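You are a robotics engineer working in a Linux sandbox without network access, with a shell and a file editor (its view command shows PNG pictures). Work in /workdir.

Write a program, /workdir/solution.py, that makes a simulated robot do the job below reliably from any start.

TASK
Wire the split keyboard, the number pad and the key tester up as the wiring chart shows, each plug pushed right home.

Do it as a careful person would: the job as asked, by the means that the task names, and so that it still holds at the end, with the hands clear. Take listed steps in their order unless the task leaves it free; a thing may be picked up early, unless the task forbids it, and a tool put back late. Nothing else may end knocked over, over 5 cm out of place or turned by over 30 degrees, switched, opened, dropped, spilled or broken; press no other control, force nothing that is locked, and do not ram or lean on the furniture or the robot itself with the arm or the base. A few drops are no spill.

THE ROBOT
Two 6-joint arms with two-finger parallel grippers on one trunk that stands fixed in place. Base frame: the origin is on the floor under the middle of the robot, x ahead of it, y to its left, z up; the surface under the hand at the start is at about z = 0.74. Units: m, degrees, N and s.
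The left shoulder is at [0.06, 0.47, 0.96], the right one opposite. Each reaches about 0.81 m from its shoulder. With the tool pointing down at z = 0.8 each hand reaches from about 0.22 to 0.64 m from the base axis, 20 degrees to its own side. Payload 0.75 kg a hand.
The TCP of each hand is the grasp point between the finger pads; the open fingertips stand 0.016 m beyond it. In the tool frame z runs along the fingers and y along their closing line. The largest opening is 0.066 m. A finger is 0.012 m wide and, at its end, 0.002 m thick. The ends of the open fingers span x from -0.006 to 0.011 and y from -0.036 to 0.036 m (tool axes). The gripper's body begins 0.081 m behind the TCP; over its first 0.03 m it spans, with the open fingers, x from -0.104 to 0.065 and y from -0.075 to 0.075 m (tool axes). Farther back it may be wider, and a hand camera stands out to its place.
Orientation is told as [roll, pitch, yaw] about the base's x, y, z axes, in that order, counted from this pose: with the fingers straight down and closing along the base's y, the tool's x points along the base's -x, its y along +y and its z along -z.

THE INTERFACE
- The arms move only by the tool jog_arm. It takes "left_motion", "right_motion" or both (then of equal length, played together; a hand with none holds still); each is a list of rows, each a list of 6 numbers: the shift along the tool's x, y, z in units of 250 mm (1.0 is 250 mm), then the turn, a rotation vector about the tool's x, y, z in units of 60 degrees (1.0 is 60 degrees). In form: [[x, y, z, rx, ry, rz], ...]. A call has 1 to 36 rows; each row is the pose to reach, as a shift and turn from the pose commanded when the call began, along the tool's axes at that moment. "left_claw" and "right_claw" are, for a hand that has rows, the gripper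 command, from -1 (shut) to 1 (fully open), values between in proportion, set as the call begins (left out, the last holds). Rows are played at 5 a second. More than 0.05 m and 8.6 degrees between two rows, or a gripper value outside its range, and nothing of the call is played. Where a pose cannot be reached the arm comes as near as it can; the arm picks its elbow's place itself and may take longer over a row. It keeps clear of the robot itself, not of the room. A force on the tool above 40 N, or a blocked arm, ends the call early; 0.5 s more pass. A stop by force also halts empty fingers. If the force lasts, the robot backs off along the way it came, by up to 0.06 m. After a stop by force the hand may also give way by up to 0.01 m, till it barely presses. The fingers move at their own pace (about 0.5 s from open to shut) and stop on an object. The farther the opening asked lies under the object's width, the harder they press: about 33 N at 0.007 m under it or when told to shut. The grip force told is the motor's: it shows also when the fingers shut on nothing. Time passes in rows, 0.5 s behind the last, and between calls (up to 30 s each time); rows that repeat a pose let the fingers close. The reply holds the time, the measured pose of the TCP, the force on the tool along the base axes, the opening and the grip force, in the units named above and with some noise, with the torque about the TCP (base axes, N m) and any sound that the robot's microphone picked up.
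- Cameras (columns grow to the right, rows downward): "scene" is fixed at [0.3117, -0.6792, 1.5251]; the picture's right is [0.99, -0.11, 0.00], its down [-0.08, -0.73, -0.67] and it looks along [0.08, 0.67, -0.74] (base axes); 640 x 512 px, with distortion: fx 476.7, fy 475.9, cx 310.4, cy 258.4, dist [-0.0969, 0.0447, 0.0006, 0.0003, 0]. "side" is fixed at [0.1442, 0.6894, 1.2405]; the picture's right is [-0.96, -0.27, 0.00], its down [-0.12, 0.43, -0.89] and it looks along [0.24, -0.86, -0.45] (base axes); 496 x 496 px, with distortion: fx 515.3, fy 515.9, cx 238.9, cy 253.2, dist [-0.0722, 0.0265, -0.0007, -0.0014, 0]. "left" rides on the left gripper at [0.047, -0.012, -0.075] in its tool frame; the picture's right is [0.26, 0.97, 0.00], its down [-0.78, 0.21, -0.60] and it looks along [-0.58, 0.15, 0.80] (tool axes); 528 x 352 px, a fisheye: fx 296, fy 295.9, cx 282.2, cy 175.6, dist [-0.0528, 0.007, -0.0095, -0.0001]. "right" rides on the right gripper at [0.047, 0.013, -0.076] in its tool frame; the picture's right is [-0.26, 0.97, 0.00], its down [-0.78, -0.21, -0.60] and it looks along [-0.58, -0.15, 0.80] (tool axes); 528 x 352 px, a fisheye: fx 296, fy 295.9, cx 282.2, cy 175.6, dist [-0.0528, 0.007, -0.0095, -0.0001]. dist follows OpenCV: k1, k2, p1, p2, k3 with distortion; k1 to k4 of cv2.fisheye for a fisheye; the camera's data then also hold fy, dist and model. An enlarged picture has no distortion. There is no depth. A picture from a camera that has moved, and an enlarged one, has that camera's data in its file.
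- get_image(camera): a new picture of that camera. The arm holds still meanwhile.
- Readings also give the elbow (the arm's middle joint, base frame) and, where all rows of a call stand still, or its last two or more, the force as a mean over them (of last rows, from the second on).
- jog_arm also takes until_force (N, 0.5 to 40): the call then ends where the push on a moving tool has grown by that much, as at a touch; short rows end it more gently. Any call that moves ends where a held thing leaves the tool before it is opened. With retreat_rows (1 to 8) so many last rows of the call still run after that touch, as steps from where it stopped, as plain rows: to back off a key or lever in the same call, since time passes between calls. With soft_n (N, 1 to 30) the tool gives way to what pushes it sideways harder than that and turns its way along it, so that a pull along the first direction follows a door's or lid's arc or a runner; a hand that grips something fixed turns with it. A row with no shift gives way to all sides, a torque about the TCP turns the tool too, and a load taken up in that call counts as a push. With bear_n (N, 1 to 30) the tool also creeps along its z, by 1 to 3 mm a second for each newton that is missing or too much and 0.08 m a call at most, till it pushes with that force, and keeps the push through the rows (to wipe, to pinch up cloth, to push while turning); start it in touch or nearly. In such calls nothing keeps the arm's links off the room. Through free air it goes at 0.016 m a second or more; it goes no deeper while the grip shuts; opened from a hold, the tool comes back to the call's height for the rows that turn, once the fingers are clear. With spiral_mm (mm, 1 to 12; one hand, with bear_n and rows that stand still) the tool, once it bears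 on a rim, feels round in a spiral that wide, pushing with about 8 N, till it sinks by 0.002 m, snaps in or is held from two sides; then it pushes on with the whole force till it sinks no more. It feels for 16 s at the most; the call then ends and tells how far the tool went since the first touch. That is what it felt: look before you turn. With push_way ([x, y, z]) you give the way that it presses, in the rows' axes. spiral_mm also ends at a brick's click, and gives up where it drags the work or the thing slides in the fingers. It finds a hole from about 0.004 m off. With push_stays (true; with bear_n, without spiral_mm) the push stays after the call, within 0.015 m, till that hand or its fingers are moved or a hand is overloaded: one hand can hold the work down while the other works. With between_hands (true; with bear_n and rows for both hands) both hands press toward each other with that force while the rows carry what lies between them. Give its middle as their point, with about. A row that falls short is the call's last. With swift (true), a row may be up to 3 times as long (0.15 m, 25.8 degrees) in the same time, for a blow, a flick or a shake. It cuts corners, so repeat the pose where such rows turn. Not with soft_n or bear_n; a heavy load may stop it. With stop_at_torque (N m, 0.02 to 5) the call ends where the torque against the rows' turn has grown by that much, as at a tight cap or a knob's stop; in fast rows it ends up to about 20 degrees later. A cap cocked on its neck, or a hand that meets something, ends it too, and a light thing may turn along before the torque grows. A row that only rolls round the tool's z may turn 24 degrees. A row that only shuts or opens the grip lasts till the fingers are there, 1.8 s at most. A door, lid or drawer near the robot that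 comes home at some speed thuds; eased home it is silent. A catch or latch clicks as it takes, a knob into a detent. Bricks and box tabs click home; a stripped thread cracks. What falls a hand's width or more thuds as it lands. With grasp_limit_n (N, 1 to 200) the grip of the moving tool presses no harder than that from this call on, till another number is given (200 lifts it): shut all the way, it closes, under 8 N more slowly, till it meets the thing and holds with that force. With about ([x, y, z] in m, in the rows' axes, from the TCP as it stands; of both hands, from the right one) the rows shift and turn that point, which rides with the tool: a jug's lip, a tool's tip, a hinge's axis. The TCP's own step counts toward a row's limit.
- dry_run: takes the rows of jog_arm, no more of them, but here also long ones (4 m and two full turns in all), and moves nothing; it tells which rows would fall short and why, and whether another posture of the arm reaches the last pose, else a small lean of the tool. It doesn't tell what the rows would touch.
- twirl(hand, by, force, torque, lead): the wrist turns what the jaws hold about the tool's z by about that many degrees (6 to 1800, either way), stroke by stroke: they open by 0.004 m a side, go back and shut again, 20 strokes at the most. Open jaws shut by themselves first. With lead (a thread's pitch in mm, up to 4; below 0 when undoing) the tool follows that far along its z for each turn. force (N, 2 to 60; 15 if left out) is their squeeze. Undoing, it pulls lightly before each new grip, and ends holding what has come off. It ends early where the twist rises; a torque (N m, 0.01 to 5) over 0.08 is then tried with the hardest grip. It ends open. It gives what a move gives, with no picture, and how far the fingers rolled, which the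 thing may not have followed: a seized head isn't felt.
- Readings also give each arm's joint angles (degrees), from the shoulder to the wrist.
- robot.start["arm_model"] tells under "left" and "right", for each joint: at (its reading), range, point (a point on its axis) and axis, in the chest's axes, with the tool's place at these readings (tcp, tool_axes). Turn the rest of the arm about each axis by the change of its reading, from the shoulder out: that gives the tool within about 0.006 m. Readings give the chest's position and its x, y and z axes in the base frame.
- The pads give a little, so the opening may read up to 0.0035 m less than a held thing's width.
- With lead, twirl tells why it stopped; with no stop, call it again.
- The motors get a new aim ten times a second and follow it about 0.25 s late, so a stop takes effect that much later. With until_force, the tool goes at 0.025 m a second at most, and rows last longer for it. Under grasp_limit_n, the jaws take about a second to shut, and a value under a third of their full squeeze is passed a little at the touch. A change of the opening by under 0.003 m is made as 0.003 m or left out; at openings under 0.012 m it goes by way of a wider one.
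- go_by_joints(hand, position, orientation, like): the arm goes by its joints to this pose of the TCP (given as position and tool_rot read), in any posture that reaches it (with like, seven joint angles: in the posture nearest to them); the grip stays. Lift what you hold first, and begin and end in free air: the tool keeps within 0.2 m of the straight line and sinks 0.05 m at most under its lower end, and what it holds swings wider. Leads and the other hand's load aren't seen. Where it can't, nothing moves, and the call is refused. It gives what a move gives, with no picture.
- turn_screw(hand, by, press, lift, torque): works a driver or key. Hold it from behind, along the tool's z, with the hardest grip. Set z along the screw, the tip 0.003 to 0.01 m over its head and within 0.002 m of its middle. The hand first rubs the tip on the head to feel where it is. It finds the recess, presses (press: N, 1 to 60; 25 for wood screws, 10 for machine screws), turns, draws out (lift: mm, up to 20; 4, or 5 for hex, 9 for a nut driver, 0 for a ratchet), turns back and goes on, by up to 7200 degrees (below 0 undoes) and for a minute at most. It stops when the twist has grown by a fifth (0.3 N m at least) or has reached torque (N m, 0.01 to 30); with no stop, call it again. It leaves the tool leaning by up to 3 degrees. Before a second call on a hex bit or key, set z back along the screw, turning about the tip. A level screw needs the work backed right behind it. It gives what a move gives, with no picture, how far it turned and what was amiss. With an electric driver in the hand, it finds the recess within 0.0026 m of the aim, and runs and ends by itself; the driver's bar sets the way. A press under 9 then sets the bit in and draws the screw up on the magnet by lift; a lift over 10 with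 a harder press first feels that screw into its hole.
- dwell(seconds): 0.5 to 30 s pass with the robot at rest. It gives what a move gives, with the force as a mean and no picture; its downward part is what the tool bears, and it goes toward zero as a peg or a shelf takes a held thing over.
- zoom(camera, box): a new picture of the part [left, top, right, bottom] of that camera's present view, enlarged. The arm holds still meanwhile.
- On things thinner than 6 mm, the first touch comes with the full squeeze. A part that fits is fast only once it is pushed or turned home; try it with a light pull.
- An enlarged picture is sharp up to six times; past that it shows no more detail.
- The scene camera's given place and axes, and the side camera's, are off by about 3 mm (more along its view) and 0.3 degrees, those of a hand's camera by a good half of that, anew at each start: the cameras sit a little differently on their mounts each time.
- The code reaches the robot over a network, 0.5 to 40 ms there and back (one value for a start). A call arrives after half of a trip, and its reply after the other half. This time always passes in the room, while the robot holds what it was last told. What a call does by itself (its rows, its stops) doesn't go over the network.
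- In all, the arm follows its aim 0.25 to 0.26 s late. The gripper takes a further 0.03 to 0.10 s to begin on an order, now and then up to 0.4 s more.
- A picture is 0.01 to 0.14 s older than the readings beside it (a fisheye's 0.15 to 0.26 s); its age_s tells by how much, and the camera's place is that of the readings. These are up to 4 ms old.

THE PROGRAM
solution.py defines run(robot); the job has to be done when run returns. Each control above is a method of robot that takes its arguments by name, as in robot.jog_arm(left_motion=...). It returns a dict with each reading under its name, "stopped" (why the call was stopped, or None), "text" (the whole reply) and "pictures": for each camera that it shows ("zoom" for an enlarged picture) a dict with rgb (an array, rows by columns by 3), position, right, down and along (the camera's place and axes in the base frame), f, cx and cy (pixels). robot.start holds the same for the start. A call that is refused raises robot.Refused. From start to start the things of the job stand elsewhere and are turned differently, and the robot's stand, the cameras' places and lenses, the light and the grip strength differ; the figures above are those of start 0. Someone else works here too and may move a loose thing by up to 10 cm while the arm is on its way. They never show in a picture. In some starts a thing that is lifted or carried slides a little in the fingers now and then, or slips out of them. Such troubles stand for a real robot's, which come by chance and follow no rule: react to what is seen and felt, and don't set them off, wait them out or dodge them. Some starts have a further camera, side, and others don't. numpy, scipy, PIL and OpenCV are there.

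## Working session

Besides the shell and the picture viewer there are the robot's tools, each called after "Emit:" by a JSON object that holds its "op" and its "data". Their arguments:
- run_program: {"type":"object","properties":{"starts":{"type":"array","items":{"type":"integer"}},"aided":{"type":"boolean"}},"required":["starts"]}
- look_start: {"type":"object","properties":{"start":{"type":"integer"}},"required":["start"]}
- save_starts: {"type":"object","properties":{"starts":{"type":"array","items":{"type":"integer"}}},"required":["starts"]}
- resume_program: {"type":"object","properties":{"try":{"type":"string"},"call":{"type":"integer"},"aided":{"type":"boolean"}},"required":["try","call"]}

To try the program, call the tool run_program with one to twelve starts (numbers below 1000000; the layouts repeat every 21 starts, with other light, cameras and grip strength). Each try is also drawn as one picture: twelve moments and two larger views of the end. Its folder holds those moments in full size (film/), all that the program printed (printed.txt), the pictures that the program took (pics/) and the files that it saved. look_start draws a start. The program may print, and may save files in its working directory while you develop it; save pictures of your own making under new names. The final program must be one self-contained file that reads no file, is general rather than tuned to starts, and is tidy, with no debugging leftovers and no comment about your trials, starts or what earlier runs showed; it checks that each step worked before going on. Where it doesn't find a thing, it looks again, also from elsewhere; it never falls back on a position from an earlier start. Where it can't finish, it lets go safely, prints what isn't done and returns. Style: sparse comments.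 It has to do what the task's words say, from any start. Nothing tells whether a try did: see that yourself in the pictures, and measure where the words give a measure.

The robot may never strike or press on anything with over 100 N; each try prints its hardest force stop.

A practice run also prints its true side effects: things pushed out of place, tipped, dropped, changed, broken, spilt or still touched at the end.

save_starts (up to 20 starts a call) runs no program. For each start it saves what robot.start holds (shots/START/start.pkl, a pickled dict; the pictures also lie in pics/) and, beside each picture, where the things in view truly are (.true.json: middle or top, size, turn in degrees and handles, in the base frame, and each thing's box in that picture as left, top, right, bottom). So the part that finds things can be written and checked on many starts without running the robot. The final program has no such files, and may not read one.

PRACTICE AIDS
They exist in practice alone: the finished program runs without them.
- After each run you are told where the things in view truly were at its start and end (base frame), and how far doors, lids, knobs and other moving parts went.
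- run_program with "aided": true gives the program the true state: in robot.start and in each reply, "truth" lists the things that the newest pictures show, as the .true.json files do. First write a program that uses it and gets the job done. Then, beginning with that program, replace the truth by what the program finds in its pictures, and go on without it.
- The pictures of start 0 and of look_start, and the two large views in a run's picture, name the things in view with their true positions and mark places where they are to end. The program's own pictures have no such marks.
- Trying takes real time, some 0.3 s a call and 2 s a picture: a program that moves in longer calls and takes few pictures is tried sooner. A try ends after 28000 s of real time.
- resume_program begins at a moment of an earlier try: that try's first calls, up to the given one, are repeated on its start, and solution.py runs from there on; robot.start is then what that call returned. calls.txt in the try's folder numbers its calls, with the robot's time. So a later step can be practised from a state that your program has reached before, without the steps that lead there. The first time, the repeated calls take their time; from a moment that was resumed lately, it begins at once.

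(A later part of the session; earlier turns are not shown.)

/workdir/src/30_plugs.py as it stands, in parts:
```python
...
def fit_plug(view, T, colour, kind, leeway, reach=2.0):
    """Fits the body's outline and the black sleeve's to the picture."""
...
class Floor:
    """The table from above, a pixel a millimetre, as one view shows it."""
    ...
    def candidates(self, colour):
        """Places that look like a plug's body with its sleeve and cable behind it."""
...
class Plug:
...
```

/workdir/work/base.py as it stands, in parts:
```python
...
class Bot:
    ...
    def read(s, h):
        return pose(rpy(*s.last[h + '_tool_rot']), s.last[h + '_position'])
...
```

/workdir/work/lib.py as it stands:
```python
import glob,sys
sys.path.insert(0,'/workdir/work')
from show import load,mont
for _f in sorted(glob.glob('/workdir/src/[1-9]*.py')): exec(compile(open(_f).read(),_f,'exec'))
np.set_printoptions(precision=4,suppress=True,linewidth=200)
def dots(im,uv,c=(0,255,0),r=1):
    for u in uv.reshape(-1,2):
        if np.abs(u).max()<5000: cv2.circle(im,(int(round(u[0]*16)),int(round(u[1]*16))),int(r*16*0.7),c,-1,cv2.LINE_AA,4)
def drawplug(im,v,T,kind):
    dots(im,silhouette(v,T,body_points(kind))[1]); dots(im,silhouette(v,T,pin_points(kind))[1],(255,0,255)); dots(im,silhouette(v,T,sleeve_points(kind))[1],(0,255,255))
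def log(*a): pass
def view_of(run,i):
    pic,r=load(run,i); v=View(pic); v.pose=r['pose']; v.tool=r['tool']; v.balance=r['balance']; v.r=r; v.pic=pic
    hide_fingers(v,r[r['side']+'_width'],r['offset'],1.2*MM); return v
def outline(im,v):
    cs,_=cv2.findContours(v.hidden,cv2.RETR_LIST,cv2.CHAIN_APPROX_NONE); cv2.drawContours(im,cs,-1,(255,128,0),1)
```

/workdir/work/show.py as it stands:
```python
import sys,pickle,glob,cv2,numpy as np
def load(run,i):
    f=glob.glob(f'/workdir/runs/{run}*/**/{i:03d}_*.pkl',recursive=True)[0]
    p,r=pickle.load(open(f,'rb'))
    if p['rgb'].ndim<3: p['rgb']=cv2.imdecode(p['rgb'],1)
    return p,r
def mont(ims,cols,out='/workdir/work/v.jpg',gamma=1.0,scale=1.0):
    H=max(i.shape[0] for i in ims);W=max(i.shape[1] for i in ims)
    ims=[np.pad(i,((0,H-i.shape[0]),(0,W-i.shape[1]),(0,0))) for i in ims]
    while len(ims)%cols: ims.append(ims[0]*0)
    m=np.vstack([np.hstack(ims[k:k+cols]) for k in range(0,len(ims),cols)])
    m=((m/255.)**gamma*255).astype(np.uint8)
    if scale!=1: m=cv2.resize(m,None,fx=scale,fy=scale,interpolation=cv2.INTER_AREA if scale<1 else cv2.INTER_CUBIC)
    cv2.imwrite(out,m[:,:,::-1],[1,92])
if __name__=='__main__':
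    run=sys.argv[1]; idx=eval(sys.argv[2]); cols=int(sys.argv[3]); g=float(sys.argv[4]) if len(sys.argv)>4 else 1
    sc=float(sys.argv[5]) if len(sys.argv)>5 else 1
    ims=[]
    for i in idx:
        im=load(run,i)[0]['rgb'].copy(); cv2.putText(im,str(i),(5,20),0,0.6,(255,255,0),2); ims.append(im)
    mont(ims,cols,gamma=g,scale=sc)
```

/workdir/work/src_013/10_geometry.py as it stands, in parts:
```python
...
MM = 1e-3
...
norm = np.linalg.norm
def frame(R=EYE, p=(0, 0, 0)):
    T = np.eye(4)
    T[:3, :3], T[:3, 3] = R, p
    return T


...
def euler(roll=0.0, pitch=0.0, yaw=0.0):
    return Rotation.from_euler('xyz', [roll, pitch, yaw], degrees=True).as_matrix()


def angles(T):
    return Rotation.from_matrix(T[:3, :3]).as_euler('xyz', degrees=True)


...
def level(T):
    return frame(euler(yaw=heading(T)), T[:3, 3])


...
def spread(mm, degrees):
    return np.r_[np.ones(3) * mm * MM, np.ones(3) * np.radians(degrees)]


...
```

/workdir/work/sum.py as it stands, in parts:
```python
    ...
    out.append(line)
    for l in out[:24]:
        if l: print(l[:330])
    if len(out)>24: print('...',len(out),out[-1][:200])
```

```bash
cd /workdir && python3 work/sum.py 017_start1 017_start2 017_start6 017_start8 017_start9
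```

```text
== 017_start1
23 number pad USB (440,228|-7) 2.62 left -16 0.0 g12.0 P24(miss [-0.5, -2.0, -1.0]) P24(miss [-0.8, 1.6, -0.6]) P15 c-0.1
62 key tester POWER (444,286|27) 2.66 left -16 0.0 g9.8 P18 c0.5
76 key tester USB 1 (451,141|-34) 2.50 left -16 0.0 g14.9 P18 c0.0
91 power pack OUT (404,380|26) 2.66 left -12 0.2 g9.8 P27 c1.2
105 main half USB (358,-11|-33) 2.61 right -16 0.0 down[-0.0, 1.2, 3.0] g12.0 P15 c0.0
122 key tester USB 2 (440,300|53) 2.56 left -16 0.0 g14.9 !!the yellow plug sits badly in the fingers
128 main half LINK (368,-171|12) 2.71 right -12 0.1 down[1.4, 0.6, 3.1] g8.9 P18 c0.1
141 second half LINK (392,-274|-45) 2.67 right -16 0.0 down[0.4, -1.2, 4.0] g8.9 P15 c0.1
151 key tester USB 2 (433,178|-19) 2.64 left -16 0.2 g14.9 !!the yellow plug sits badly in the fingers
156 key tester USB 2 (452,140|-23) 2.12 left -12 0.0 g14.9 !!the yellow plug sits badly in the fingers
161 key tester USB 2 (449,115|-28) 2.22 left -16 0.0 g14.9 !!the yellow plug sits badly in the fingers
167 key tester USB 2 (423,71|-57) 2.32 left -20 0.0 land-18 g16.8 !!the yellow plug was not gripped cleanly
173 key tester USB 2 (421,67|-58) 2.29 left -12 0.0 land-18 g16.8 !!the yellow plug was not gripped cleanly
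178 key tester USB 2 (423,70|-59) 2.29 left -16 0.0 land-18 g16.6 !!the yellow plug was not gripped cleanly
183 key tester USB 2 (420,69|-62) 2.23 left -20 0.0 land+12 g16.8 !!the yellow plug was not gripped cleanly
188 key tester USB 2 (418,66|-59) 2.10 left -12 0.0 land+12 g16.3 !!the yellow plug sits badly in the fingers
193 key tester USB 2 (420,52|-60) 2.60 left -16 0.0 g7.9 !!the yellow plug was not gripped cleanly
199 key tester USB 2 (420,46|-58) 2.61 left -20 0.0 g16.6 !!the yellow plug was not gripped cleanly
204 key tester USB 2 (421,45|-57) 2.60 left -12 0.0 g7.9 !!the yellow plug was not gripped cleanly
209 key tester USB 2 (424,45|-57) 2.63 left -16 0.0 land-6 g16.6 !!the yellow plug was not gripped cleanly
214 key tester USB 2 (420,42|-59) 2.60 left -20 0.0 land-6 g7.9 !!the yellow plug was not gripped cleanly
219 key tester USB 2 (421,42|-57) 2.55 left -12 0.0 g16.6 !!the yellow plug was not gripped cleanly
224 key tester USB 2 (421,43|-58) 2.57 left -16 0.0 land-6 g7.9 !!the yellow plug was not gripped cleanly
... 37 281 key tester USB 2 (412,36|-62) 2.63 left -20 0.0 land-6 g16.6 !!the yellow plug was not gripped cleanly
== 017_start2
23 power pack OUT (383,223|10) 2.72 left -16 0.0 g9.9 P18 c0.5
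38 key tester USB 2 (399,165|-3) 2.64 left -16 0.0 g15.0 !!the yellow plug sits badly in the fingers
45 key tester POWER (409,111|-45) 2.60 left -16 0.0 g9.7 P21 c0.5
60 number pad USB (413,64|-3) 2.71 left -16 0.0 g11.8 P18 c-0.1
77 key tester USB 1 (382,3|-11) 2.64 left -16 0.0 g15.0 !!the blue plug sits badly in the fingers
84 main half LINK (347,-124|23) 2.63 right -12 0.1 g8.8 !!the green plug sits badly in the fingers
91 second half LINK (393,-221|-2) 2.65 right -12 0.1 down[-0.0, 1.1, 2.5] g8.8 P18 c0.1
106 main half USB (311,-181|-61) 2.68 right -16 0.0 g11.8 P18 c0.2
119 key tester USB 1 (443,166|23) 2.35 left -20 0.0 g15.0 !!the blue plug sits badly in the fingers
126 main half LINK (373,-68|49) 2.35 right -16 0.2 land-18 down[0.2, 0.2, 3.2] g8.8 !!the green plug sits badly in the fingers
132 key tester USB 1 (443,119|3) 2.48 left -12 0.0 g14.8 !!the blue plug sits badly in the fingers
138 main half LINK (391,-109|32) 2.61 right -12 0.0 down[-0.2, -0.5, 2.6] g8.8 !!the green plug sits badly in the fingers
144 key tester USB 2 (397,240|49) 2.57 left -20 0.0 g14.8 P15 c0.1
157 key tester USB 1 (432,167|39) 2.27 left -16 0.0 g14.8 P15 c0.1
170 main half LINK (393,-152|18) 2.71 right -12 0.1 g8.8 !!the green plug sits badly in the fingers
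175 main half LINK (373,-106|40) 2.65 right -16 0.3 down[0.3, -0.1, 3.0] g8.8 !!the green plug sits badly in the fingers
180 main half LINK (391,-151|19) 2.64 right -12 0.0 g8.8 !!the green plug sits badly in the fingers
185 main half LINK (368,-106|39) 2.64 right -12 0.1 down[0.0, 0.3, 2.7] g8.8 !!the green plug sits badly in the fingers
190 main half LINK (394,-148|19) 2.68 right -16 0.2 down[-0.3, -0.1, 2.3] g8.8 !!the green plug sits badly in the fingers
195 main half LINK (368,-101|40) 2.62 right -12 0.0 down[0.2, 0.0, 2.8] g8.8 !!the green plug sits badly in the fingers
200 main half LINK (390,-146|19) 2.66 right -16 0.1 down[-0.6, 0.1, 2.4] g8.8 !!the green plug sits badly in the fingers
205 main half LINK (370,-100|40) 2.69 right -16 0.3 down[-0.6, 0.3, 3.2] g8.8 !!the green plug sits badly in the fingers
210 main half LINK (390,-145|20) 2.59 right -12 0.0 g8.8 !!the green plug sits badly in the fingers
... 37 275 main half LINK (374,-100|43) 2.53 right -12 0.1 down[-0.0, 0.5, 3.0] g8.8 !!the green plug sits badly in the fingers
== 017_start6
24 power pack OUT (467,340|-3) 2.66 left -12 0.2 g10.0 P21 c1.8
37 again power pack OUT 1.7690705291818913 g10.0 P30(miss [9.9, -1.9, -0.0]) c0.2
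45 key tester USB 2 (452,197|-2) 2.56 left -16 0.0 g14.8 P18 c0.2
61 key tester POWER (443,238|-10) 2.65 left -12 0.1 g10.0 !!the red plug sits badly in the fingers
71 number pad USB (452,79|-6) 2.64 left -20 0.0 g12.0 P15 c-0.1
95 main half USB (387,-145|-29) 2.67 right -16 0.0 g12.0 P15 c-0.0
118 main half LINK (461,-241|-8) 2.64 right -16 0.0 g8.8 !!the green plug sits badly in the fingers
133 second half LINK (445,-342|-11) 2.63 right -8 0.3 g8.8 P21 c0.4
154 key tester USB 1 (466,30|-24) 1.93 left -16 0.0 land+12 <STOP@157 59N> g14.8 !!key tester USB 1 does not show past the plug
162 key tester POWER (460,227|-17) 2.70 left -12 0.5 g10.0 P15 c0.3
177 key tester USB 1 (494,168|8) 2.55 left -20 0.0 g14.8 P15 c0.1
189 main half LINK (496,-192|-26) 2.60 right -20 0.0 g8.8 !!the green plug sits badly in the fingers
194 main half LINK (478,-165|6) 2.59 right -12 0.0 g8.8 P21 c0.4 c-0.4 c0.3 c0.1 c0.3 c0.1 c0.0 c0.4 c0.3
== 017_start8
23 power pack OUT (426,394|-2) 2.72 left -8 0.5 g9.9 P18 c0.5
39 key tester POWER (432,297|0) 2.73 left -12 0.1 g9.9 P18 c0.4
54 key tester USB 1 (319,77|14) 2.70 left -16 0.0 g15.0 P15 c0.7
69 key tester USB 2 (378,222|15) 2.25 left -16 0.0 land-24 g15.0 P18 c-0.1
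84 number pad USB (418,107|-9) 2.72 left -16 0.0 g11.9 P15 c-0.1
100 main half USB (389,-81|-61) 2.51 right -24 0.0 g11.9 P15 c0.0
114 main half LINK (405,-190|-15) 2.65 right -16 0.0 g8.8 P18 c0.2
125 second half LINK (382,-289|-55) 2.62 right -16 0.0 g8.8 P15 c0.7 c0.5 c0.5 c0.8 c-0.1 c-0.1 c0.0 c0.2 c0.7
== 017_start9
23 power pack OUT (440,352|7) 2.65 left -8 0.3 land+6 g9.9 P15 c0.4
37 key tester POWER (448,249|0) 2.73 left -12 0.1 g9.9 P15 c0.5
51 key tester USB 2 (428,204|0) 2.62 left -16 0.0 g14.9 P18 c-0.0
65 key tester USB 1 (409,63|-20) 2.67 left -16 0.0 g14.9 P18 c-0.0
80 number pad USB (433,104|1) 2.69 left -16 0.0 g11.8 P18 c-0.1
97 main half USB (336,-112|-74) 2.69 right -16 0.0 g11.8 P15 c-0.1
111 main half LINK (434,-218|1) 2.71 right -12 0.1 g8.9 P18 c0.2
123 second half LINK (447,-324|-43) 2.39 right -16 0.0 down[0.8, 0.6, 2.9] g8.9 P18 c0.1 c0.4 c0.5 c-0.0 c-0.0 c-0.1 c-0.0 c0.2 c0.1
```

```bash
cd /workdir && sed -i 's/out\[:24\]/out[:40]/; s/len(out)>24/len(out)>40/' work/sum.py && python3 work/sum.py 017_start4
```

```text
== 017_start4
24 power pack OUT (398,240|36) 2.61 left -16 0.0 g9.9 P18 c0.4
39 key tester POWER (490,159|-18) 2.48 left -16 0.0 land+12 g9.9 !!the red plug sits badly in the fingers
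47 key tester USB 2 (477,186|5) 2.56 left -16 0.0 g14.8 P21 c0.3
62 main half USB (394,-146|-19) 2.60 right -16 0.0 g11.9 P18 c-0.1
78 main half LINK (458,-244|-12) 2.62 right -16 0.0 g9.0 P18 c0.1
92 second half LINK (442,-343|-52) 2.33 right -16 0.0 g9.0 P18 c0.3
107 key tester POWER (457,100|-59) 2.47 left -20 0.0 g9.9 !!the red plug sits badly in the fingers
114 key tester USB 1 (454,43|-30) 2.40 left -16 0.0 g15.1 P18 c0.0
138 number pad USB (494,126|-66) 2.27 left -28 0.0 !!the yellow plug is not where it was
153 number pad USB (490,128|-69) 2.50 left -28 0.0 !!the yellow plug is not where it was
171 number pad USB (492,126|-67) 2.28 left -24 0.0 land+12 down[4.5, -12.7, 16.6] <pop@177> g7.2 !!the yellow plug was not gripped cleanly c0.5 c-0.1 c-0.1 c0.2 c0.3
191 key tester POWER (478,172|-27) 2.38 left -12 0.0 land-12 g11.9 !!the red plug was not gripped cleanly
195 key tester USB 2 (538,148|-16) 2.43 left -20 0.0 land+12 down[2.2, -2.8, 3.7] g14.8 !!the yellow plug sits badly in the fingers
201 key tester USB 2 (507,124|-11) 2.31 left -12 0.0 g15.1 !!the yellow plug sits badly in the fingers
215 key tester POWER (479,181|-24) 2.64 left -16 0.0 land-12 g9.9 P30(miss [16.8, -0.6, 4.4]) c6.9
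227 again key tester POWER 6.857495775762331 g9.9 P15 c0.2
241 number pad USB (504,160|1) 2.26 left -28 0.0 land+12 down[1.6, 0.3, 2.5] g0.0 !!the yellow plug was not gripped cleanly
251 key tester USB 2 (511,146|8) 2.35 left -16 0.0 land+12 down[11.5, 2.9, 8.2] g11.9 !!the yellow plug was not gripped cleanly
255 key tester USB 2 (515,150|15) 2.42 left -20 0.0 g15.4 !!the yellow plug sits badly in the fingers
270 number pad USB (494,176|28) 1.99 left -28 0.0 land-6 g11.9 <pop@274> <snap stops so far: 1 stopped i@282> P21 c? c-0.1 c0.5 c0.2 c-0.2 c-0.0 c0.2 c0.4
303 key tester USB 1 (541,153|116) 2.30 left 0 inf !!the blue plug lies out of reach
314 key tester USB 1 (535,152|121) 2.37 left 0 inf !!the blue plug lies out of reach
325 key tester USB 1 (535,153|126) 2.36 left 0 inf !!the blue plug lies out of reach
336 key tester USB 1 (534,152|123) 2.33 left 0 inf !!the blue plug lies out of reach
347 key tester USB 1 (535,152|121) 2.34 left 0 inf !!the blue plug lies out of reach
358 key tester USB 2 (562,388|5) 1.87 left -28 3.7 !!key tester USB 2 is not as it was !!not all sockets were found !!not all sockets were found !!not all sockets were found !!not all sockets were found !!not all sockets were found !!not all sockets were found !!not all sockets were found !!not all sockets were found
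```

```bash
cd /workdir && grep -B4 "sits badly" runs/017_start2/log.txt | grep -v "^pic" | cut -c1-150 | head -60
```

```text
  down [1.4 -0.6 0.9] [-0.9 1.6 0.4]
  grip 15.0 33.5
  hand [-8.4 0.1 17.9] [-1.6 18.3 -0.6] 0.97
SETBACK the yellow plug sits badly in the fingers
--
  hand [-8.3 0.2 20.7] [-1.9 14.5 0.2] 0.88
  hand [-8.2 0.2 20.4] [-1.7 14.6 0.2] 0.87
  sock [0.7 -0.4 -0.3] 0.83 1.00 [86.1 76.9] TIP [-21.6 -0.1 2.5] [0.2 0.1 -0.1]
SETBACK the blue plug sits badly in the fingers
--
  down [-0. -0.4 2. ] [-3.6 -5.4 5.7]
  grip 8.8 33.1
  hand [-6.7 -0.9 20.2] [0.1 13.2 0.1] 0.69
SETBACK the green plug sits badly in the fingers
--
  down [0.6 -1.2 1.1] [-0.8 1.3 1. ]
  grip 15.0 32.4
  hand [-8.9 0.1 18.5] [-1. 19.4 -1.2] 0.91
SETBACK the blue plug sits badly in the fingers
--
  down [0.2 0.2 3.2] [-5. -6.1 7.4]
  grip 8.8 32.9
  hand [-9.4 -0.9 19.7] [0.4 16.8 0.7] 0.79
SETBACK the green plug sits badly in the fingers
--
  down [0.2 -0.4 0.3] [-1.4 2.2 1.6]
  grip 14.8 33.0
  hand [-9.8 0.3 15.6] [-0.3 10.4 0.1] 0.96
SETBACK the blue plug sits badly in the fingers
--
  down [-0.2 -0.5 2.6] [-3.1 -5. 4.5]
  grip 8.8 33.3
  hand [-9.5 -0.8 17.3] [0. 10.5 0.8] 0.82
SETBACK the green plug sits badly in the fingers
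--
  down [-0.5 -0.5 2.2] [-5.2 -4.4 4.4]
  grip 8.8 33.1
  hand [-9.4 -0.8 18.9] [0.4 11.9 0.6] 0.73
SETBACK the green plug sits badly in the fingers
--
  down [0.3 -0.1 3. ] [-5.3 -7. 7.9]
  grip 8.8 32.8
  hand [-8.8 -0.8 19.9] [0.1 15.1 1. ] 0.79
SETBACK the green plug sits badly in the fingers
--
  down [-0.5 0.2 2.2] [-5.9 -5.1 7.5]
  grip 8.8 33.2
  hand [-9.5 -1.1 17.6] [-0.2 11.8 -0.3] 0.81
SETBACK the green plug sits badly in the fingers
--
  down [0. 0.3 2.7] [-4.8 -4.6 7.2]
  grip 8.8 33.0
  hand [-10.1 -1.1 16.6] [-0.1 8.4 -0.2] 0.83
SETBACK the green plug sits badly in the fingers
--
  down [-0.3 -0.1 2.3] [-5.9 -5.1 7.4]
  grip 8.8 33.1
  hand [-9.3 -1. 18.7] [-0.3 14.5 0. ] 0.72
SETBACK the green plug sits badly in the fingers
--
```

```bash
cd /workdir && python3 work/show.py 017_start2 "[42,43,81,82,88,89]" 3 0.8 0.8
```

```text
(no output)
```

View /workdir/work/v.jpg

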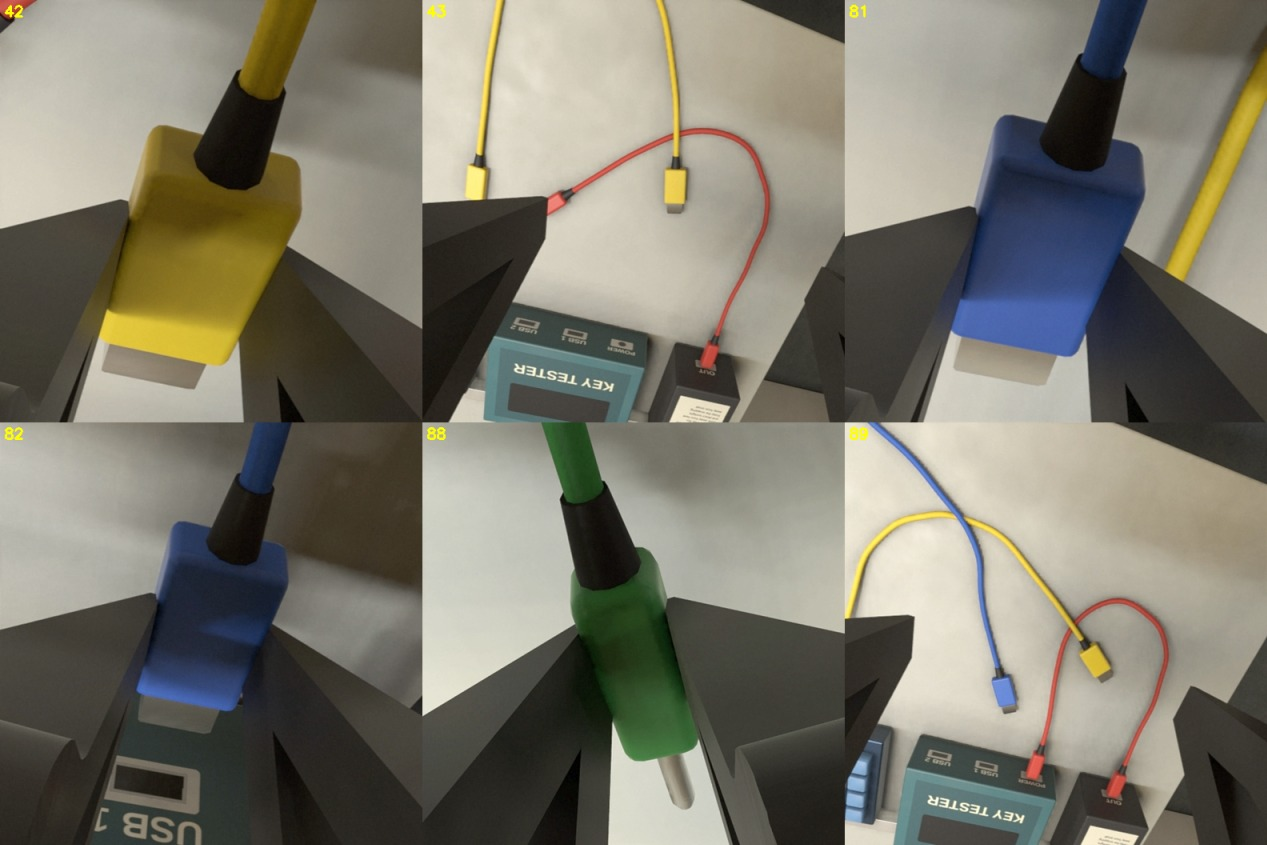

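```bash
cd /workdir && grep -n "sockets" runs/017_start2/log.txt | cut -c1-170 | sed -n 10,34p; awk '/^pic 16[1-9]/,/^pic 200/' runs/017_start1/log.txt | grep -v "cand" | cut -c1-140 | sed -n 1,70p
```

```text
36:  sockets usb_c [496.3  20.  750.8] -4.6 usb_c [479.3 -87.2 750.8] -5.0 [-1.9 -1.2 0. ]
39:  sockets barrel [491.4 278.5 768.8] 3.1 [-1.8 2. -0.1]
50:  sockets barrel [497.4 281.9 768.6] -0.0 [-1.7 1.9 -0.1]
53:  sockets usb_a [495.8 167.1 768.8] -4.0 [-1.7 2.3 -0.1]
65:  sockets usb_a [498.4 164.5 768.6] -2.3 [-1.7 2.2 -0.1]
68:  sockets usb_c [498.5  32.  755.1] -2.6 [-1.6 2.7 -0.1]
80:  sockets usb_c [498.9  32.3 755.5] -2.7 [-1.6 2.6 -0.1]
83:  sockets usb_c [485.9 -81.7 751.6] -4.9 [-2.4 -1. 0. ]
98:  sockets usb_c [490.2 -83.1 751.6] -2.8 [-2.4 -1.3 0. ]
101:  sockets jack [488.8 -247.   751.6] -7.3 [-2.4 -0.4 0. ]
116:  sockets jack [493.8 -248.4  751.9] -5.2 [-2.7 -0.4 0. ]
139:  sockets barrel [496.9 281.9 768.8] -0.1 [-1.6 2. -0.1]
200:  sockets usb_a [498.4 122.6 768.5] -2.2 [-1.6 2.4 -0.1]
230:  sockets barrel [497.2 206.4 768.5] -2.5 [-1.5 2.3 -0. ]
289:  sockets usb_c [498.5  32.5 755.4] -2.8 [-1.5 2.6 -0. ]
352:  sockets usb_a [498.8 166.4 768.4] -3.1 [-1.7 2.2 -0.1]
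378:  sockets jack [493.1 -158.2  752.5] -3.1 [-2.4 -0.9 0. ]
404:  sockets jack [492.6 -246.8  752.6] -5.3 [-2.5 -0.6 0. ]
465:  sockets usb_c [490.2 -83.4 751.8] -2.9 [-2.4 -1.1 0. ]
513:  sockets usb_a [498.4 165.7 768.6] -3.2 [-1.7 2.2 -0.1]
538:  sockets jack [494.2 -159.2  751.6] -5.8 [-2.4 -0.8 0. ]
558:  sockets usb_a [498.8 166.7 768.5] -3.2 [-1.6 2.1 -0. ]
579:  sockets jack [493.9 -158.   752.6] -5.6 [-2.4 -1. 0. ]
599:  sockets usb_a [497.9 123.6 768.5] -3.2 [-1.6 2.5 -0.1]
646:  sockets usb_a [498.9 166.1 768.6] -3.0 [-1.7 2.3 -0.1]
pic 161 call 579 t 666
  plug yellow usb_a [449.4 115.4 740.8] [0.3 2.2 -28.3] 1.58 0.67
JOB key tester USB 2 [449.4 115.4 740.8] [0.3 2.2 -28.3] 2.22 left -16 0.0 0
pic 162 call 581 t 669
  sockets usb_a [500.4 177.5 767.6] -4.9 [-2.7 1.5 -0. ]
pic 163 call 584 t 672
  plug yellow usb_a [447.8 127.8 744.1] [12.6 15.2 -26.5] 1.67 0.89
  plug yellow usb_a [509. 57.7 740. ] [-1. 1. -57.2] 1.40 0.26
pic 164 call 586 t 674
  plug yellow usb_a [451.2 127.7 744.8] [12.8 15.5 -26.7] 1.57 0.88
  strands 390 0.0
  down [-0.3 -0.2 0.1] [-2.4 1.5 0.5]
  grip 14.9 29.1
pic 165 call 593 t 683
  hand [-8.9 -0.8 18.5] [1.8 30.3 -0.2] 0.98
SETBACK the yellow plug sits badly in the fingers
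pic 166 call 600 t 692
pic 167 call 602 t 694
  plug yellow usb_a [508.1 67.6 744.8] [0.3 -2. -1.4] 1.67 0.57
  plug yellow usb_a [423.2 71.6 742.3] [0.2 -1.2 -57.6] 1.57 0.77
JOB key tester USB 2 [423.2 71.6 742.3] [0.2 -1.2 -57.6] 2.32 left -20 0.0 0
pic 168 call 604 t 698
  sockets usb_a [500.7 177.4 768. ] -4.8 [-3. 1.6 -0. ]
pic 169 call 607 t 702
  plug yellow usb_a [413.6 75.5 737.6] [-1.3 -1.7 -53.6] 1.63 0.59
  plug yellow usb_a [490.9 52.4 736. ] [-1.2 3.9 -75. ] 1.47 0.22
  plug yellow usb_a [391.2 133. 743.4] [0.2 2.2 99.6] 1.35 0.23
pic 170 call 609 t 704
  plug yellow usb_a [415.8 80.5 746.4] [-5.3 3.7 -57.2] 1.65 0.52
pic 171 call 611 t 706
  plug yellow usb_a [413.6 82.5 748.3] [-2.9 6.6 -56.8] 1.69 0.50
  strands 706 -18.000000000000004
  down [-0.8 0.1 -0.2] [-0.4 0.9 0.5]
  grip 16.8 29.6
SETBACK the yellow plug was not gripped cleanly
pic 172 call 624 t 723
  plug yellow usb_a [496.9 61. 745.7] [0. -2.2 -4.5] 1.69 0.72
  plug yellow usb_a [415.2 72.7 743.5] [0.9 0.2 -45.2] 1.12 0.47
pic 173 call 626 t 725
  plug yellow usb_a [509.3 66.3 743.8] [0.3 -1.5 -1.7] 1.80 0.56
  plug yellow usb_a [421.8 67.8 744.6] [-0.6 -0.5 -58.9] 1.52 0.77
  plug yellow usb_a [386.4 132.9 745.2] [-0.1 -0.5 107. ] 1.30 0.39
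JOB key tester USB 2 [421.8 67.8 744.6] [-0.6 -0.5 -58.9] 2.29 left -12 0.0 0
pic 174 call 628 t 729
  sockets usb_a [500.4 178.  767.7] -5.0 [-2.5 1.2 -0. ]
pic 175 call 631 t 733
  plug yellow usb_a [413.3 80. 740.6] [1.1 -0.4 -54.7] 1.64 0.56
  plug yellow usb_a [513.9 60.9 728.3] [2.4 -4. -4.5] 1.39 0.60
pic 176 call 633 t 735
  plug yellow usb_a [415. 81.1 746.3] [-8.4 6.6 -57.8] 1.69 0.53
  strands 751 -18.000000000000004
  down [-0.6 0.1 0.6] [-1.5 1.4 1.5]
  grip 16.8 29.7
SETBACK the yellow plug was not gripped cleanly
pic 177 call 646 t 753
pic 178 call 648 t 755
  plug yellow usb_a [511. 69.4 744.8] [0.5 -2.2 -1.3] 1.77 0.59
  plug yellow usb_a [423.3 70.4 744.2] [-0.1 0.6 -59.3] 1.59 0.71
  plug yellow usb_a [389.2 121.2 744. ] [-0.1 -0.4 119.6] 1.30 0.21
JOB key tester USB 2 [423.3 70.4 744.2] [-0.1 0.6 -59.3] 2.29 left -16 0.0 0
pic 179 call 650 t 759
  sockets usb_a [500.4 177.7 767.7] -4.9 [-2.7 1.4 -0. ]
pic 180 call 653 t 763
  plug yellow usb_a [411.5 78. 740.3] [0. 0.8 -55.2] 1.64 0.65
  plug yellow usb_a [506.8 61.5 732.9] [6. -6. -2.9] 1.49 0.62
  plug yellow usb_a [391.7 134.4 737.7] [2.2 -1. 92.3] 1.30 0.21
pic 181 call 655 t 765
  plug yellow usb_a [415.1 78.8 745.9] [-5. 4.1 -59.4] 1.69 0.48
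  strands 853 -18.000000000000004
  down [-0.3 -0.1 -1.3] [-2.1 1.6 0.4]
```

```bash
cd /workdir && python3 work/show.py 017_start1 "[161,164,167,169,170,193,195,196,201]" 3 0.8 0.7
```

```text
(no output)
```

View /workdir/work/v.jpg

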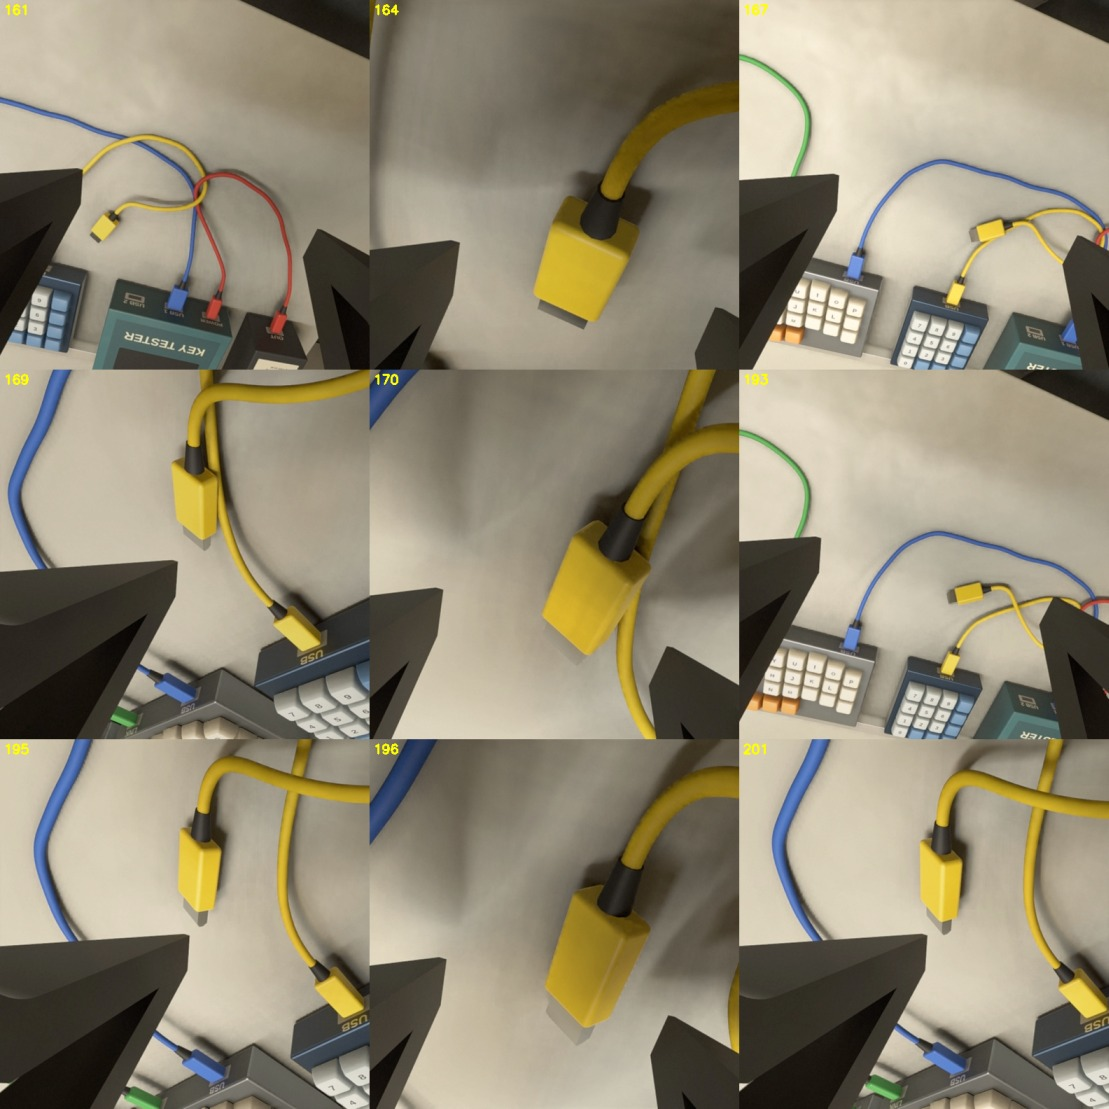

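```bash
cd /workdir; awk '/^pic 195/,/^pic 208/' runs/017_start1/log.txt | grep -v "cand" | grep -E "^pic|plug yellow usb_a \[4[01]|grip|down" | cut -c1-140; python3 work/show.py 017_start4 "[107,114,130,138,141,142,171,175,176,270,272,303]" 4 0.8 0.6
```

```text
pic 195 call 722 t 858
  plug yellow usb_a [410. 53.3 733.8] [-8.4 -2.6 -62. ] 1.80 0.57
pic 196 call 724 t 860
  plug yellow usb_a [412. 61.1 747.1] [-3.2 -1.1 -62.4] 1.57 0.73
pic 197 call 726 t 862
  plug yellow usb_a [411.5 61.2 747.1] [-2.3 -1.1 -62.4] 1.80 0.75
  down [-0.2 1.1 -0.6] [-1.9 2.1 0.5]
  grip 7.9 28.8
SETBACK the yellow plug was not gripped cleanly
pic 198 call 736 t 875
pic 199 call 738 t 878
pic 200 call 740 t 881
pic 201 call 743 t 885
  plug yellow usb_a [410.5 51.7 733.5] [-7.2 5.4 -59.1] 1.80 0.54
pic 202 call 745 t 887
  plug yellow usb_a [413.8 56.4 747.4] [-3.6 -1. -59.5] 1.56 0.72
pic 203 call 747 t 890
  plug yellow usb_a [413.6 56.8 747.1] [-4. -1. -59.4] 1.79 0.73
  down [0.2 0.5 -0.4] [-1.8 2.3 0.4]
  grip 16.6 29.2
SETBACK the yellow plug was not gripped cleanly
pic 204 call 757 t 903
pic 205 call 759 t 906
pic 206 call 762 t 910
  plug yellow usb_a [412. 55.6 738.5] [-6. 1.9 -59. ] 1.80 0.63
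pic 207 call 764 t 912
  plug yellow usb_a [414.8 56.6 747.4] [-5.6 -1.2 -59.8] 1.73 0.73
pic 208 call 766 t 914
```

View /workdir/work/v.jpg

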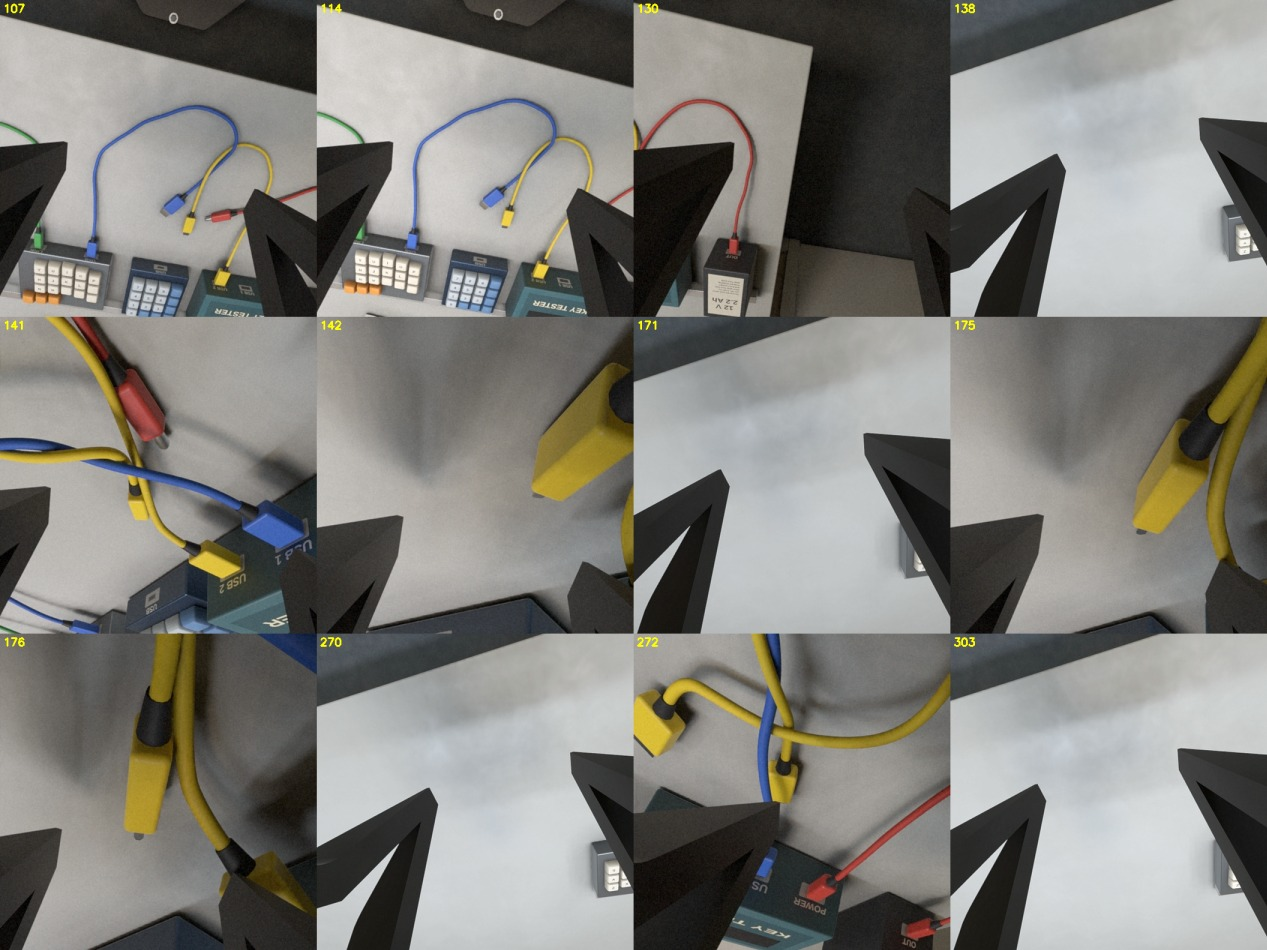

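```bash
cd /workdir/work && cat > t_roll.py <<'E'
from lib import *
import re,time
def rolled_fits(v,plug,leeway):
    out=[]
    for roll in (0,-35,35,90):
        T=level(plug.pose)@frame(euler(roll))
        P,share=fit_plug(v,T,*plug.sort,leeway,3)
        out.append((share,P))
    return out
ims=[]
def go(run,i,sort,mid,show=True):
    v=view_of(run,i); mid=np.array(mid)*MM
    fl=Floor(v,mid[:2]-0.055,mid[:2]+0.055,mid[2])
    c=[T for s,T in fl.candidates(sort[0]) if norm(T[:2,3]-mid[:2])<0.025]
    if not c: print(run,i,'none'); return
    p=Plug(*sort,c[0],0)
    fits=rolled_fits(v,p,spread([6,6,6],[15,8,12]))
    print(run,i,sort,' | '.join('%.2f r%.0f p%.0f z%.0f'%(s,*angles(P)[:2],P[2,3]*1e3) for s,P in fits))
    if show:
        im=v.pic['rgb'].copy(); drawplug(im,v,max(fits,key=lambda f:f[0])[1],sort[1]); ims.append(im)
for i,m in ((164,(451,127,745)),(170,(415,80,746)),(195,(410,53,745)),(196,(412,61,747)),(203,(413,57,747))): go('017_start1',i,('yellow','usb_a'),m)
for i,m in ((142,(488,135,746)),(175,(488,135,746)),(176,(488,135,746))): go('017_start4',i,('yellow','usb_c'),m)
mont(ims,4,gamma=0.8,scale=0.6)
for run in ('017_start8','017_start9'):
    L=open(f'/workdir/runs/{run}/log.txt').read().split('\n')
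    for k,l in enumerate(L):
        if l.startswith('  strands'):
            j=k
            while not L[j].startswith('pic'): j-=1
            w=L[j+1].replace('[',' ').replace(']',' ').split()
            go(run,int(L[j].split()[1]),(w[1],w[2]),[float(x) for x in w[3:6]],False)
E
python3 t_roll.py
```

```text
017_start1 164 ('yellow', 'usb_a') 0.88 r13 p15 z745 | 0.53 r-35 p10 z747 | 0.56 r23 p12 z743 | 0.44 r56 p10 z746
017_start1 170 ('yellow', 'usb_a') 0.51 r-7 p4 z746 | 0.55 r-15 p5 z746 | 0.76 r34 p5 z746 | 0.50 r47 p4 z747
017_start1 195 ('yellow', 'usb_a') 0.34 r-9 p0 z738 | 0.61 r-64 p-10 z741 | 0.88 r47 p-1 z747 | 0.31 r97 p4 z742
017_start1 196 ('yellow', 'usb_a') 0.74 r-3 p-1 z747 | 0.58 r-26 p-6 z749 | 0.97 r47 p-1 z747 | 0.97 r47 p-1 z747
017_start1 203 ('yellow', 'usb_a') 0.73 r-4 p-1 z747 | 0.53 r-29 p-7 z749 | 0.96 r45 p-1 z747 | 0.33 r91 p3 z741
017_start4 142 none
017_start4 175 none
017_start4 176 none
017_start8 27 ('red', 'barrel') 0.95 r-1 p0 z744 | 0.95 r-1 p0 z744 | 0.76 r12 p1 z745 | 0.95 r89 p0 z744
017_start8 43 ('red', 'barrel') 0.95 r0 p1 z745 | 0.95 r0 p1 z745 | 0.76 r11 p0 z745 | 0.95 r90 p1 z745
017_start8 58 ('blue', 'usb_a') 0.93 r1 p0 z747 | 0.65 r-36 p-2 z746 | 0.93 r1 p0 z747 | 0.71 r52 p-1 z747
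017_start8 72 ('yellow', 'usb_a') 0.81 r0 p0 z745 | 0.46 r-40 p-2 z746 | 0.60 r48 p0 z745 | 0.31 r70 p12 z742
017_start8 88 ('yellow', 'usb_c') 0.92 r1 p0 z745 | 0.63 r-45 p-2 z745 | 0.68 r11 p-0 z745 | 0.79 r57 p1 z744
017_start8 103 ('blue', 'usb_c') 0.81 r-3 p1 z745 | 0.58 r-15 p-2 z745 | 0.59 r17 p-5 z740 | 0.67 r120 p2 z745
017_start8 117 ('green', 'jack') 0.86 r-3 p1 z744 | 0.84 r-2 p1 z743 | 0.80 r-1 p1 z743 | 0.81 r88 p1 z744
017_start8 129 ('green', 'jack') 0.97 r-2 p0 z744 | 0.94 r-3 p1 z744 | 0.97 r-2 p0 z744 | 0.97 r88 p0 z744
017_start9 26 ('red', 'barrel') 0.95 r-0 p1 z746 | 0.95 r-0 p1 z745 | 0.77 r15 p2 z746 | 0.95 r90 p1 z746
017_start9 40 ('red', 'barrel') 0.95 r-0 p1 z746 | 0.95 r-0 p1 z746 | 0.70 r14 p1 z746 | 0.95 r90 p1 z746
017_start9 54 ('yellow', 'usb_a') 0.87 r-0 p1 z745 | 0.87 r-0 p1 z745 | 0.87 r0 p1 z745 | 0.29 r64 p10 z744
017_start9 68 ('blue', 'usb_a') 0.91 r-1 p1 z745 | 0.91 r-1 p1 z745 | 0.52 r22 p-1 z744 | 0.68 r48 p1 z744
017_start9 83 ('yellow', 'usb_c') 0.90 r0 p1 z744 | 0.64 r-41 p-2 z744 | 0.67 r15 p-0 z744 | 0.78 r55 p1 z743
017_start9 100 ('blue', 'usb_c') 0.93 r-0 p-0 z740 | 0.92 r-1 p-0 z740 | 0.71 r49 p-1 z741 | 0.79 r122 p1 z741
017_start9 114 ('green', 'jack') 0.91 r-0 p1 z743 | 0.92 r-1 p1 z744 | 0.93 r-0 p0 z743 | 0.92 r90 p0 z743
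017_start9 126 ('green', 'jack') 0.72 r-3 p8 z741 | 0.75 r-3 p8 z741 | 0.74 r-3 p8 z741 | 0.73 r88 p8 z741
```

View /workdir/work/v.jpg

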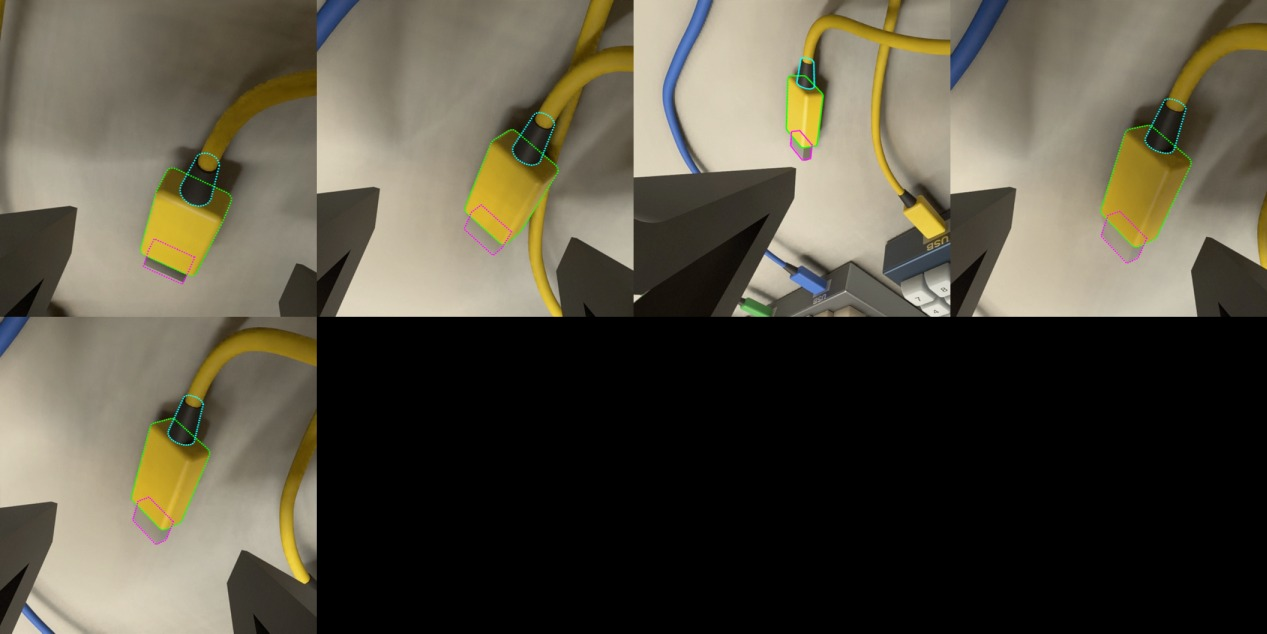

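```bash
cd /workdir && awk '/^pic 155/,/^pic 161/' runs/017_start6/log.txt | grep -v "cand" | cut -c1-330; awk '/^pic 146/,/^pic 151/' runs/016_start15/log.txt | grep -v "cand" | cut -c1-150;  awk '/^pic 30 /,/^pic 38/' runs/017_start6/log.txt | grep -v "cand" | grep -E "press|check|heard"| cut -c1-150; python3 work/show.py 017_start6 "[156,157,158,159,160,37]" 3 0.8 0.6
```

```text
pic 155 call 541 t 658
  sockets usb_a [547.7 172.  768. ] 3.2 [2.8 0.8 0.1]
pic 156 call 544 t 662
  plug blue usb_a [479.4 26.2 744.2] [-1.1 1.3 -24.6] 1.41 0.55
pic 157 call 546 t 664
  plug blue usb_a [478.1 25.5 744.7] [-0.5 1.2 -24.6] 1.57 0.71
  strands 1474 12.0
  down [3.1 2. -0.6] [2.9 -2.2 -0.5]
   [554 jog_arm t=678.7] stops so far: 1, the hardest at 59 N stopped in row 1 (left hand): the force on the tool passed its limit at 59 N (the readings are from after the stop); the commanded pose is now the measured one
  grip 14.8 30.1
pic 158 call 556 t 681
  hand [-7.6 0.6 15.9] [-0.4 15.3 -0.1] 0.78
pic 159 call 558 t 684
  hand [-7.4 0.7 15.8] [-0.2 15.4 0.1] 0.75
  sock [-0.1 -0.2 0.1] 0.80 0.87 [83.8 42.5] TIP [-16.8 -6.4 13. ] [-1.4 -1.5 0.1]
pic 160 call 560 t 685
  hand [-7.5 0.7 15.8] [-0.1 15.3 0.1] 0.76
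SETBACK key tester USB 1 does not show past the plug
pic 161 call 568 t 695
pic 146 call 551 t 690
  hand [-10.8 -0.8 17.9] [0.3 14. 0.4] 0.67
pic 147 call 553 t 693
  hand [-10.8 -0.9 17.9] [0.5 13.8 0.3] 0.93
  sock [1. -0.6 -0.6] 0.69 1.00 [99. 18.6] TIP [-23. -2.1 -0.4] [-0. -0.3 -0.2]
pic 148 call 555 t 694
  hand [-10.9 -0.9 17.9] [0.5 13.7 0.2] 0.93
SETBACK second half LINK does not show past the plug
pic 149 call 560 t 700
  plug green jack [515. -146. 740.4] [4.2 4.3 -2.8] 1.80 0.96
JOB second half LINK [515. -146. 740.4] [4.2 4.3 -2.8] 2.72 right -20 0.0 0
pic 150 call 562 t 704
  sockets jack [547.  -135.7  753.1] -2.0 [-0.1 1.5 -0. ]
pic 151 call 565 t 706
  press 3 [-0.2 0.3 -0.7] [-4.6 2.5 2.7]
  press 7 [1. 0.6 -0.6] [-4.4 0.9 -0.9]
  press 11 [3.1 1.3 -1.1] [-8. 2.2 -1.4]
  press 15 [5. 0.1 0.8] [-11.9 0.4 -4.7]
  press 18 [6.7 -0.7 -0.7] [-15.2 -0.2 -1.2]
  press 21 [9.3 -1.6 0. ] [-20. -0.3 1.4]
   [179 jog_arm t=209.9] heard: snap
  pressed 21 [10. -1.9 1.1] 1
  check power pack OUT 0.95 1.00 0.93 [-0.1 0.3 -2. ] [-1.8 0. 0. ]
```

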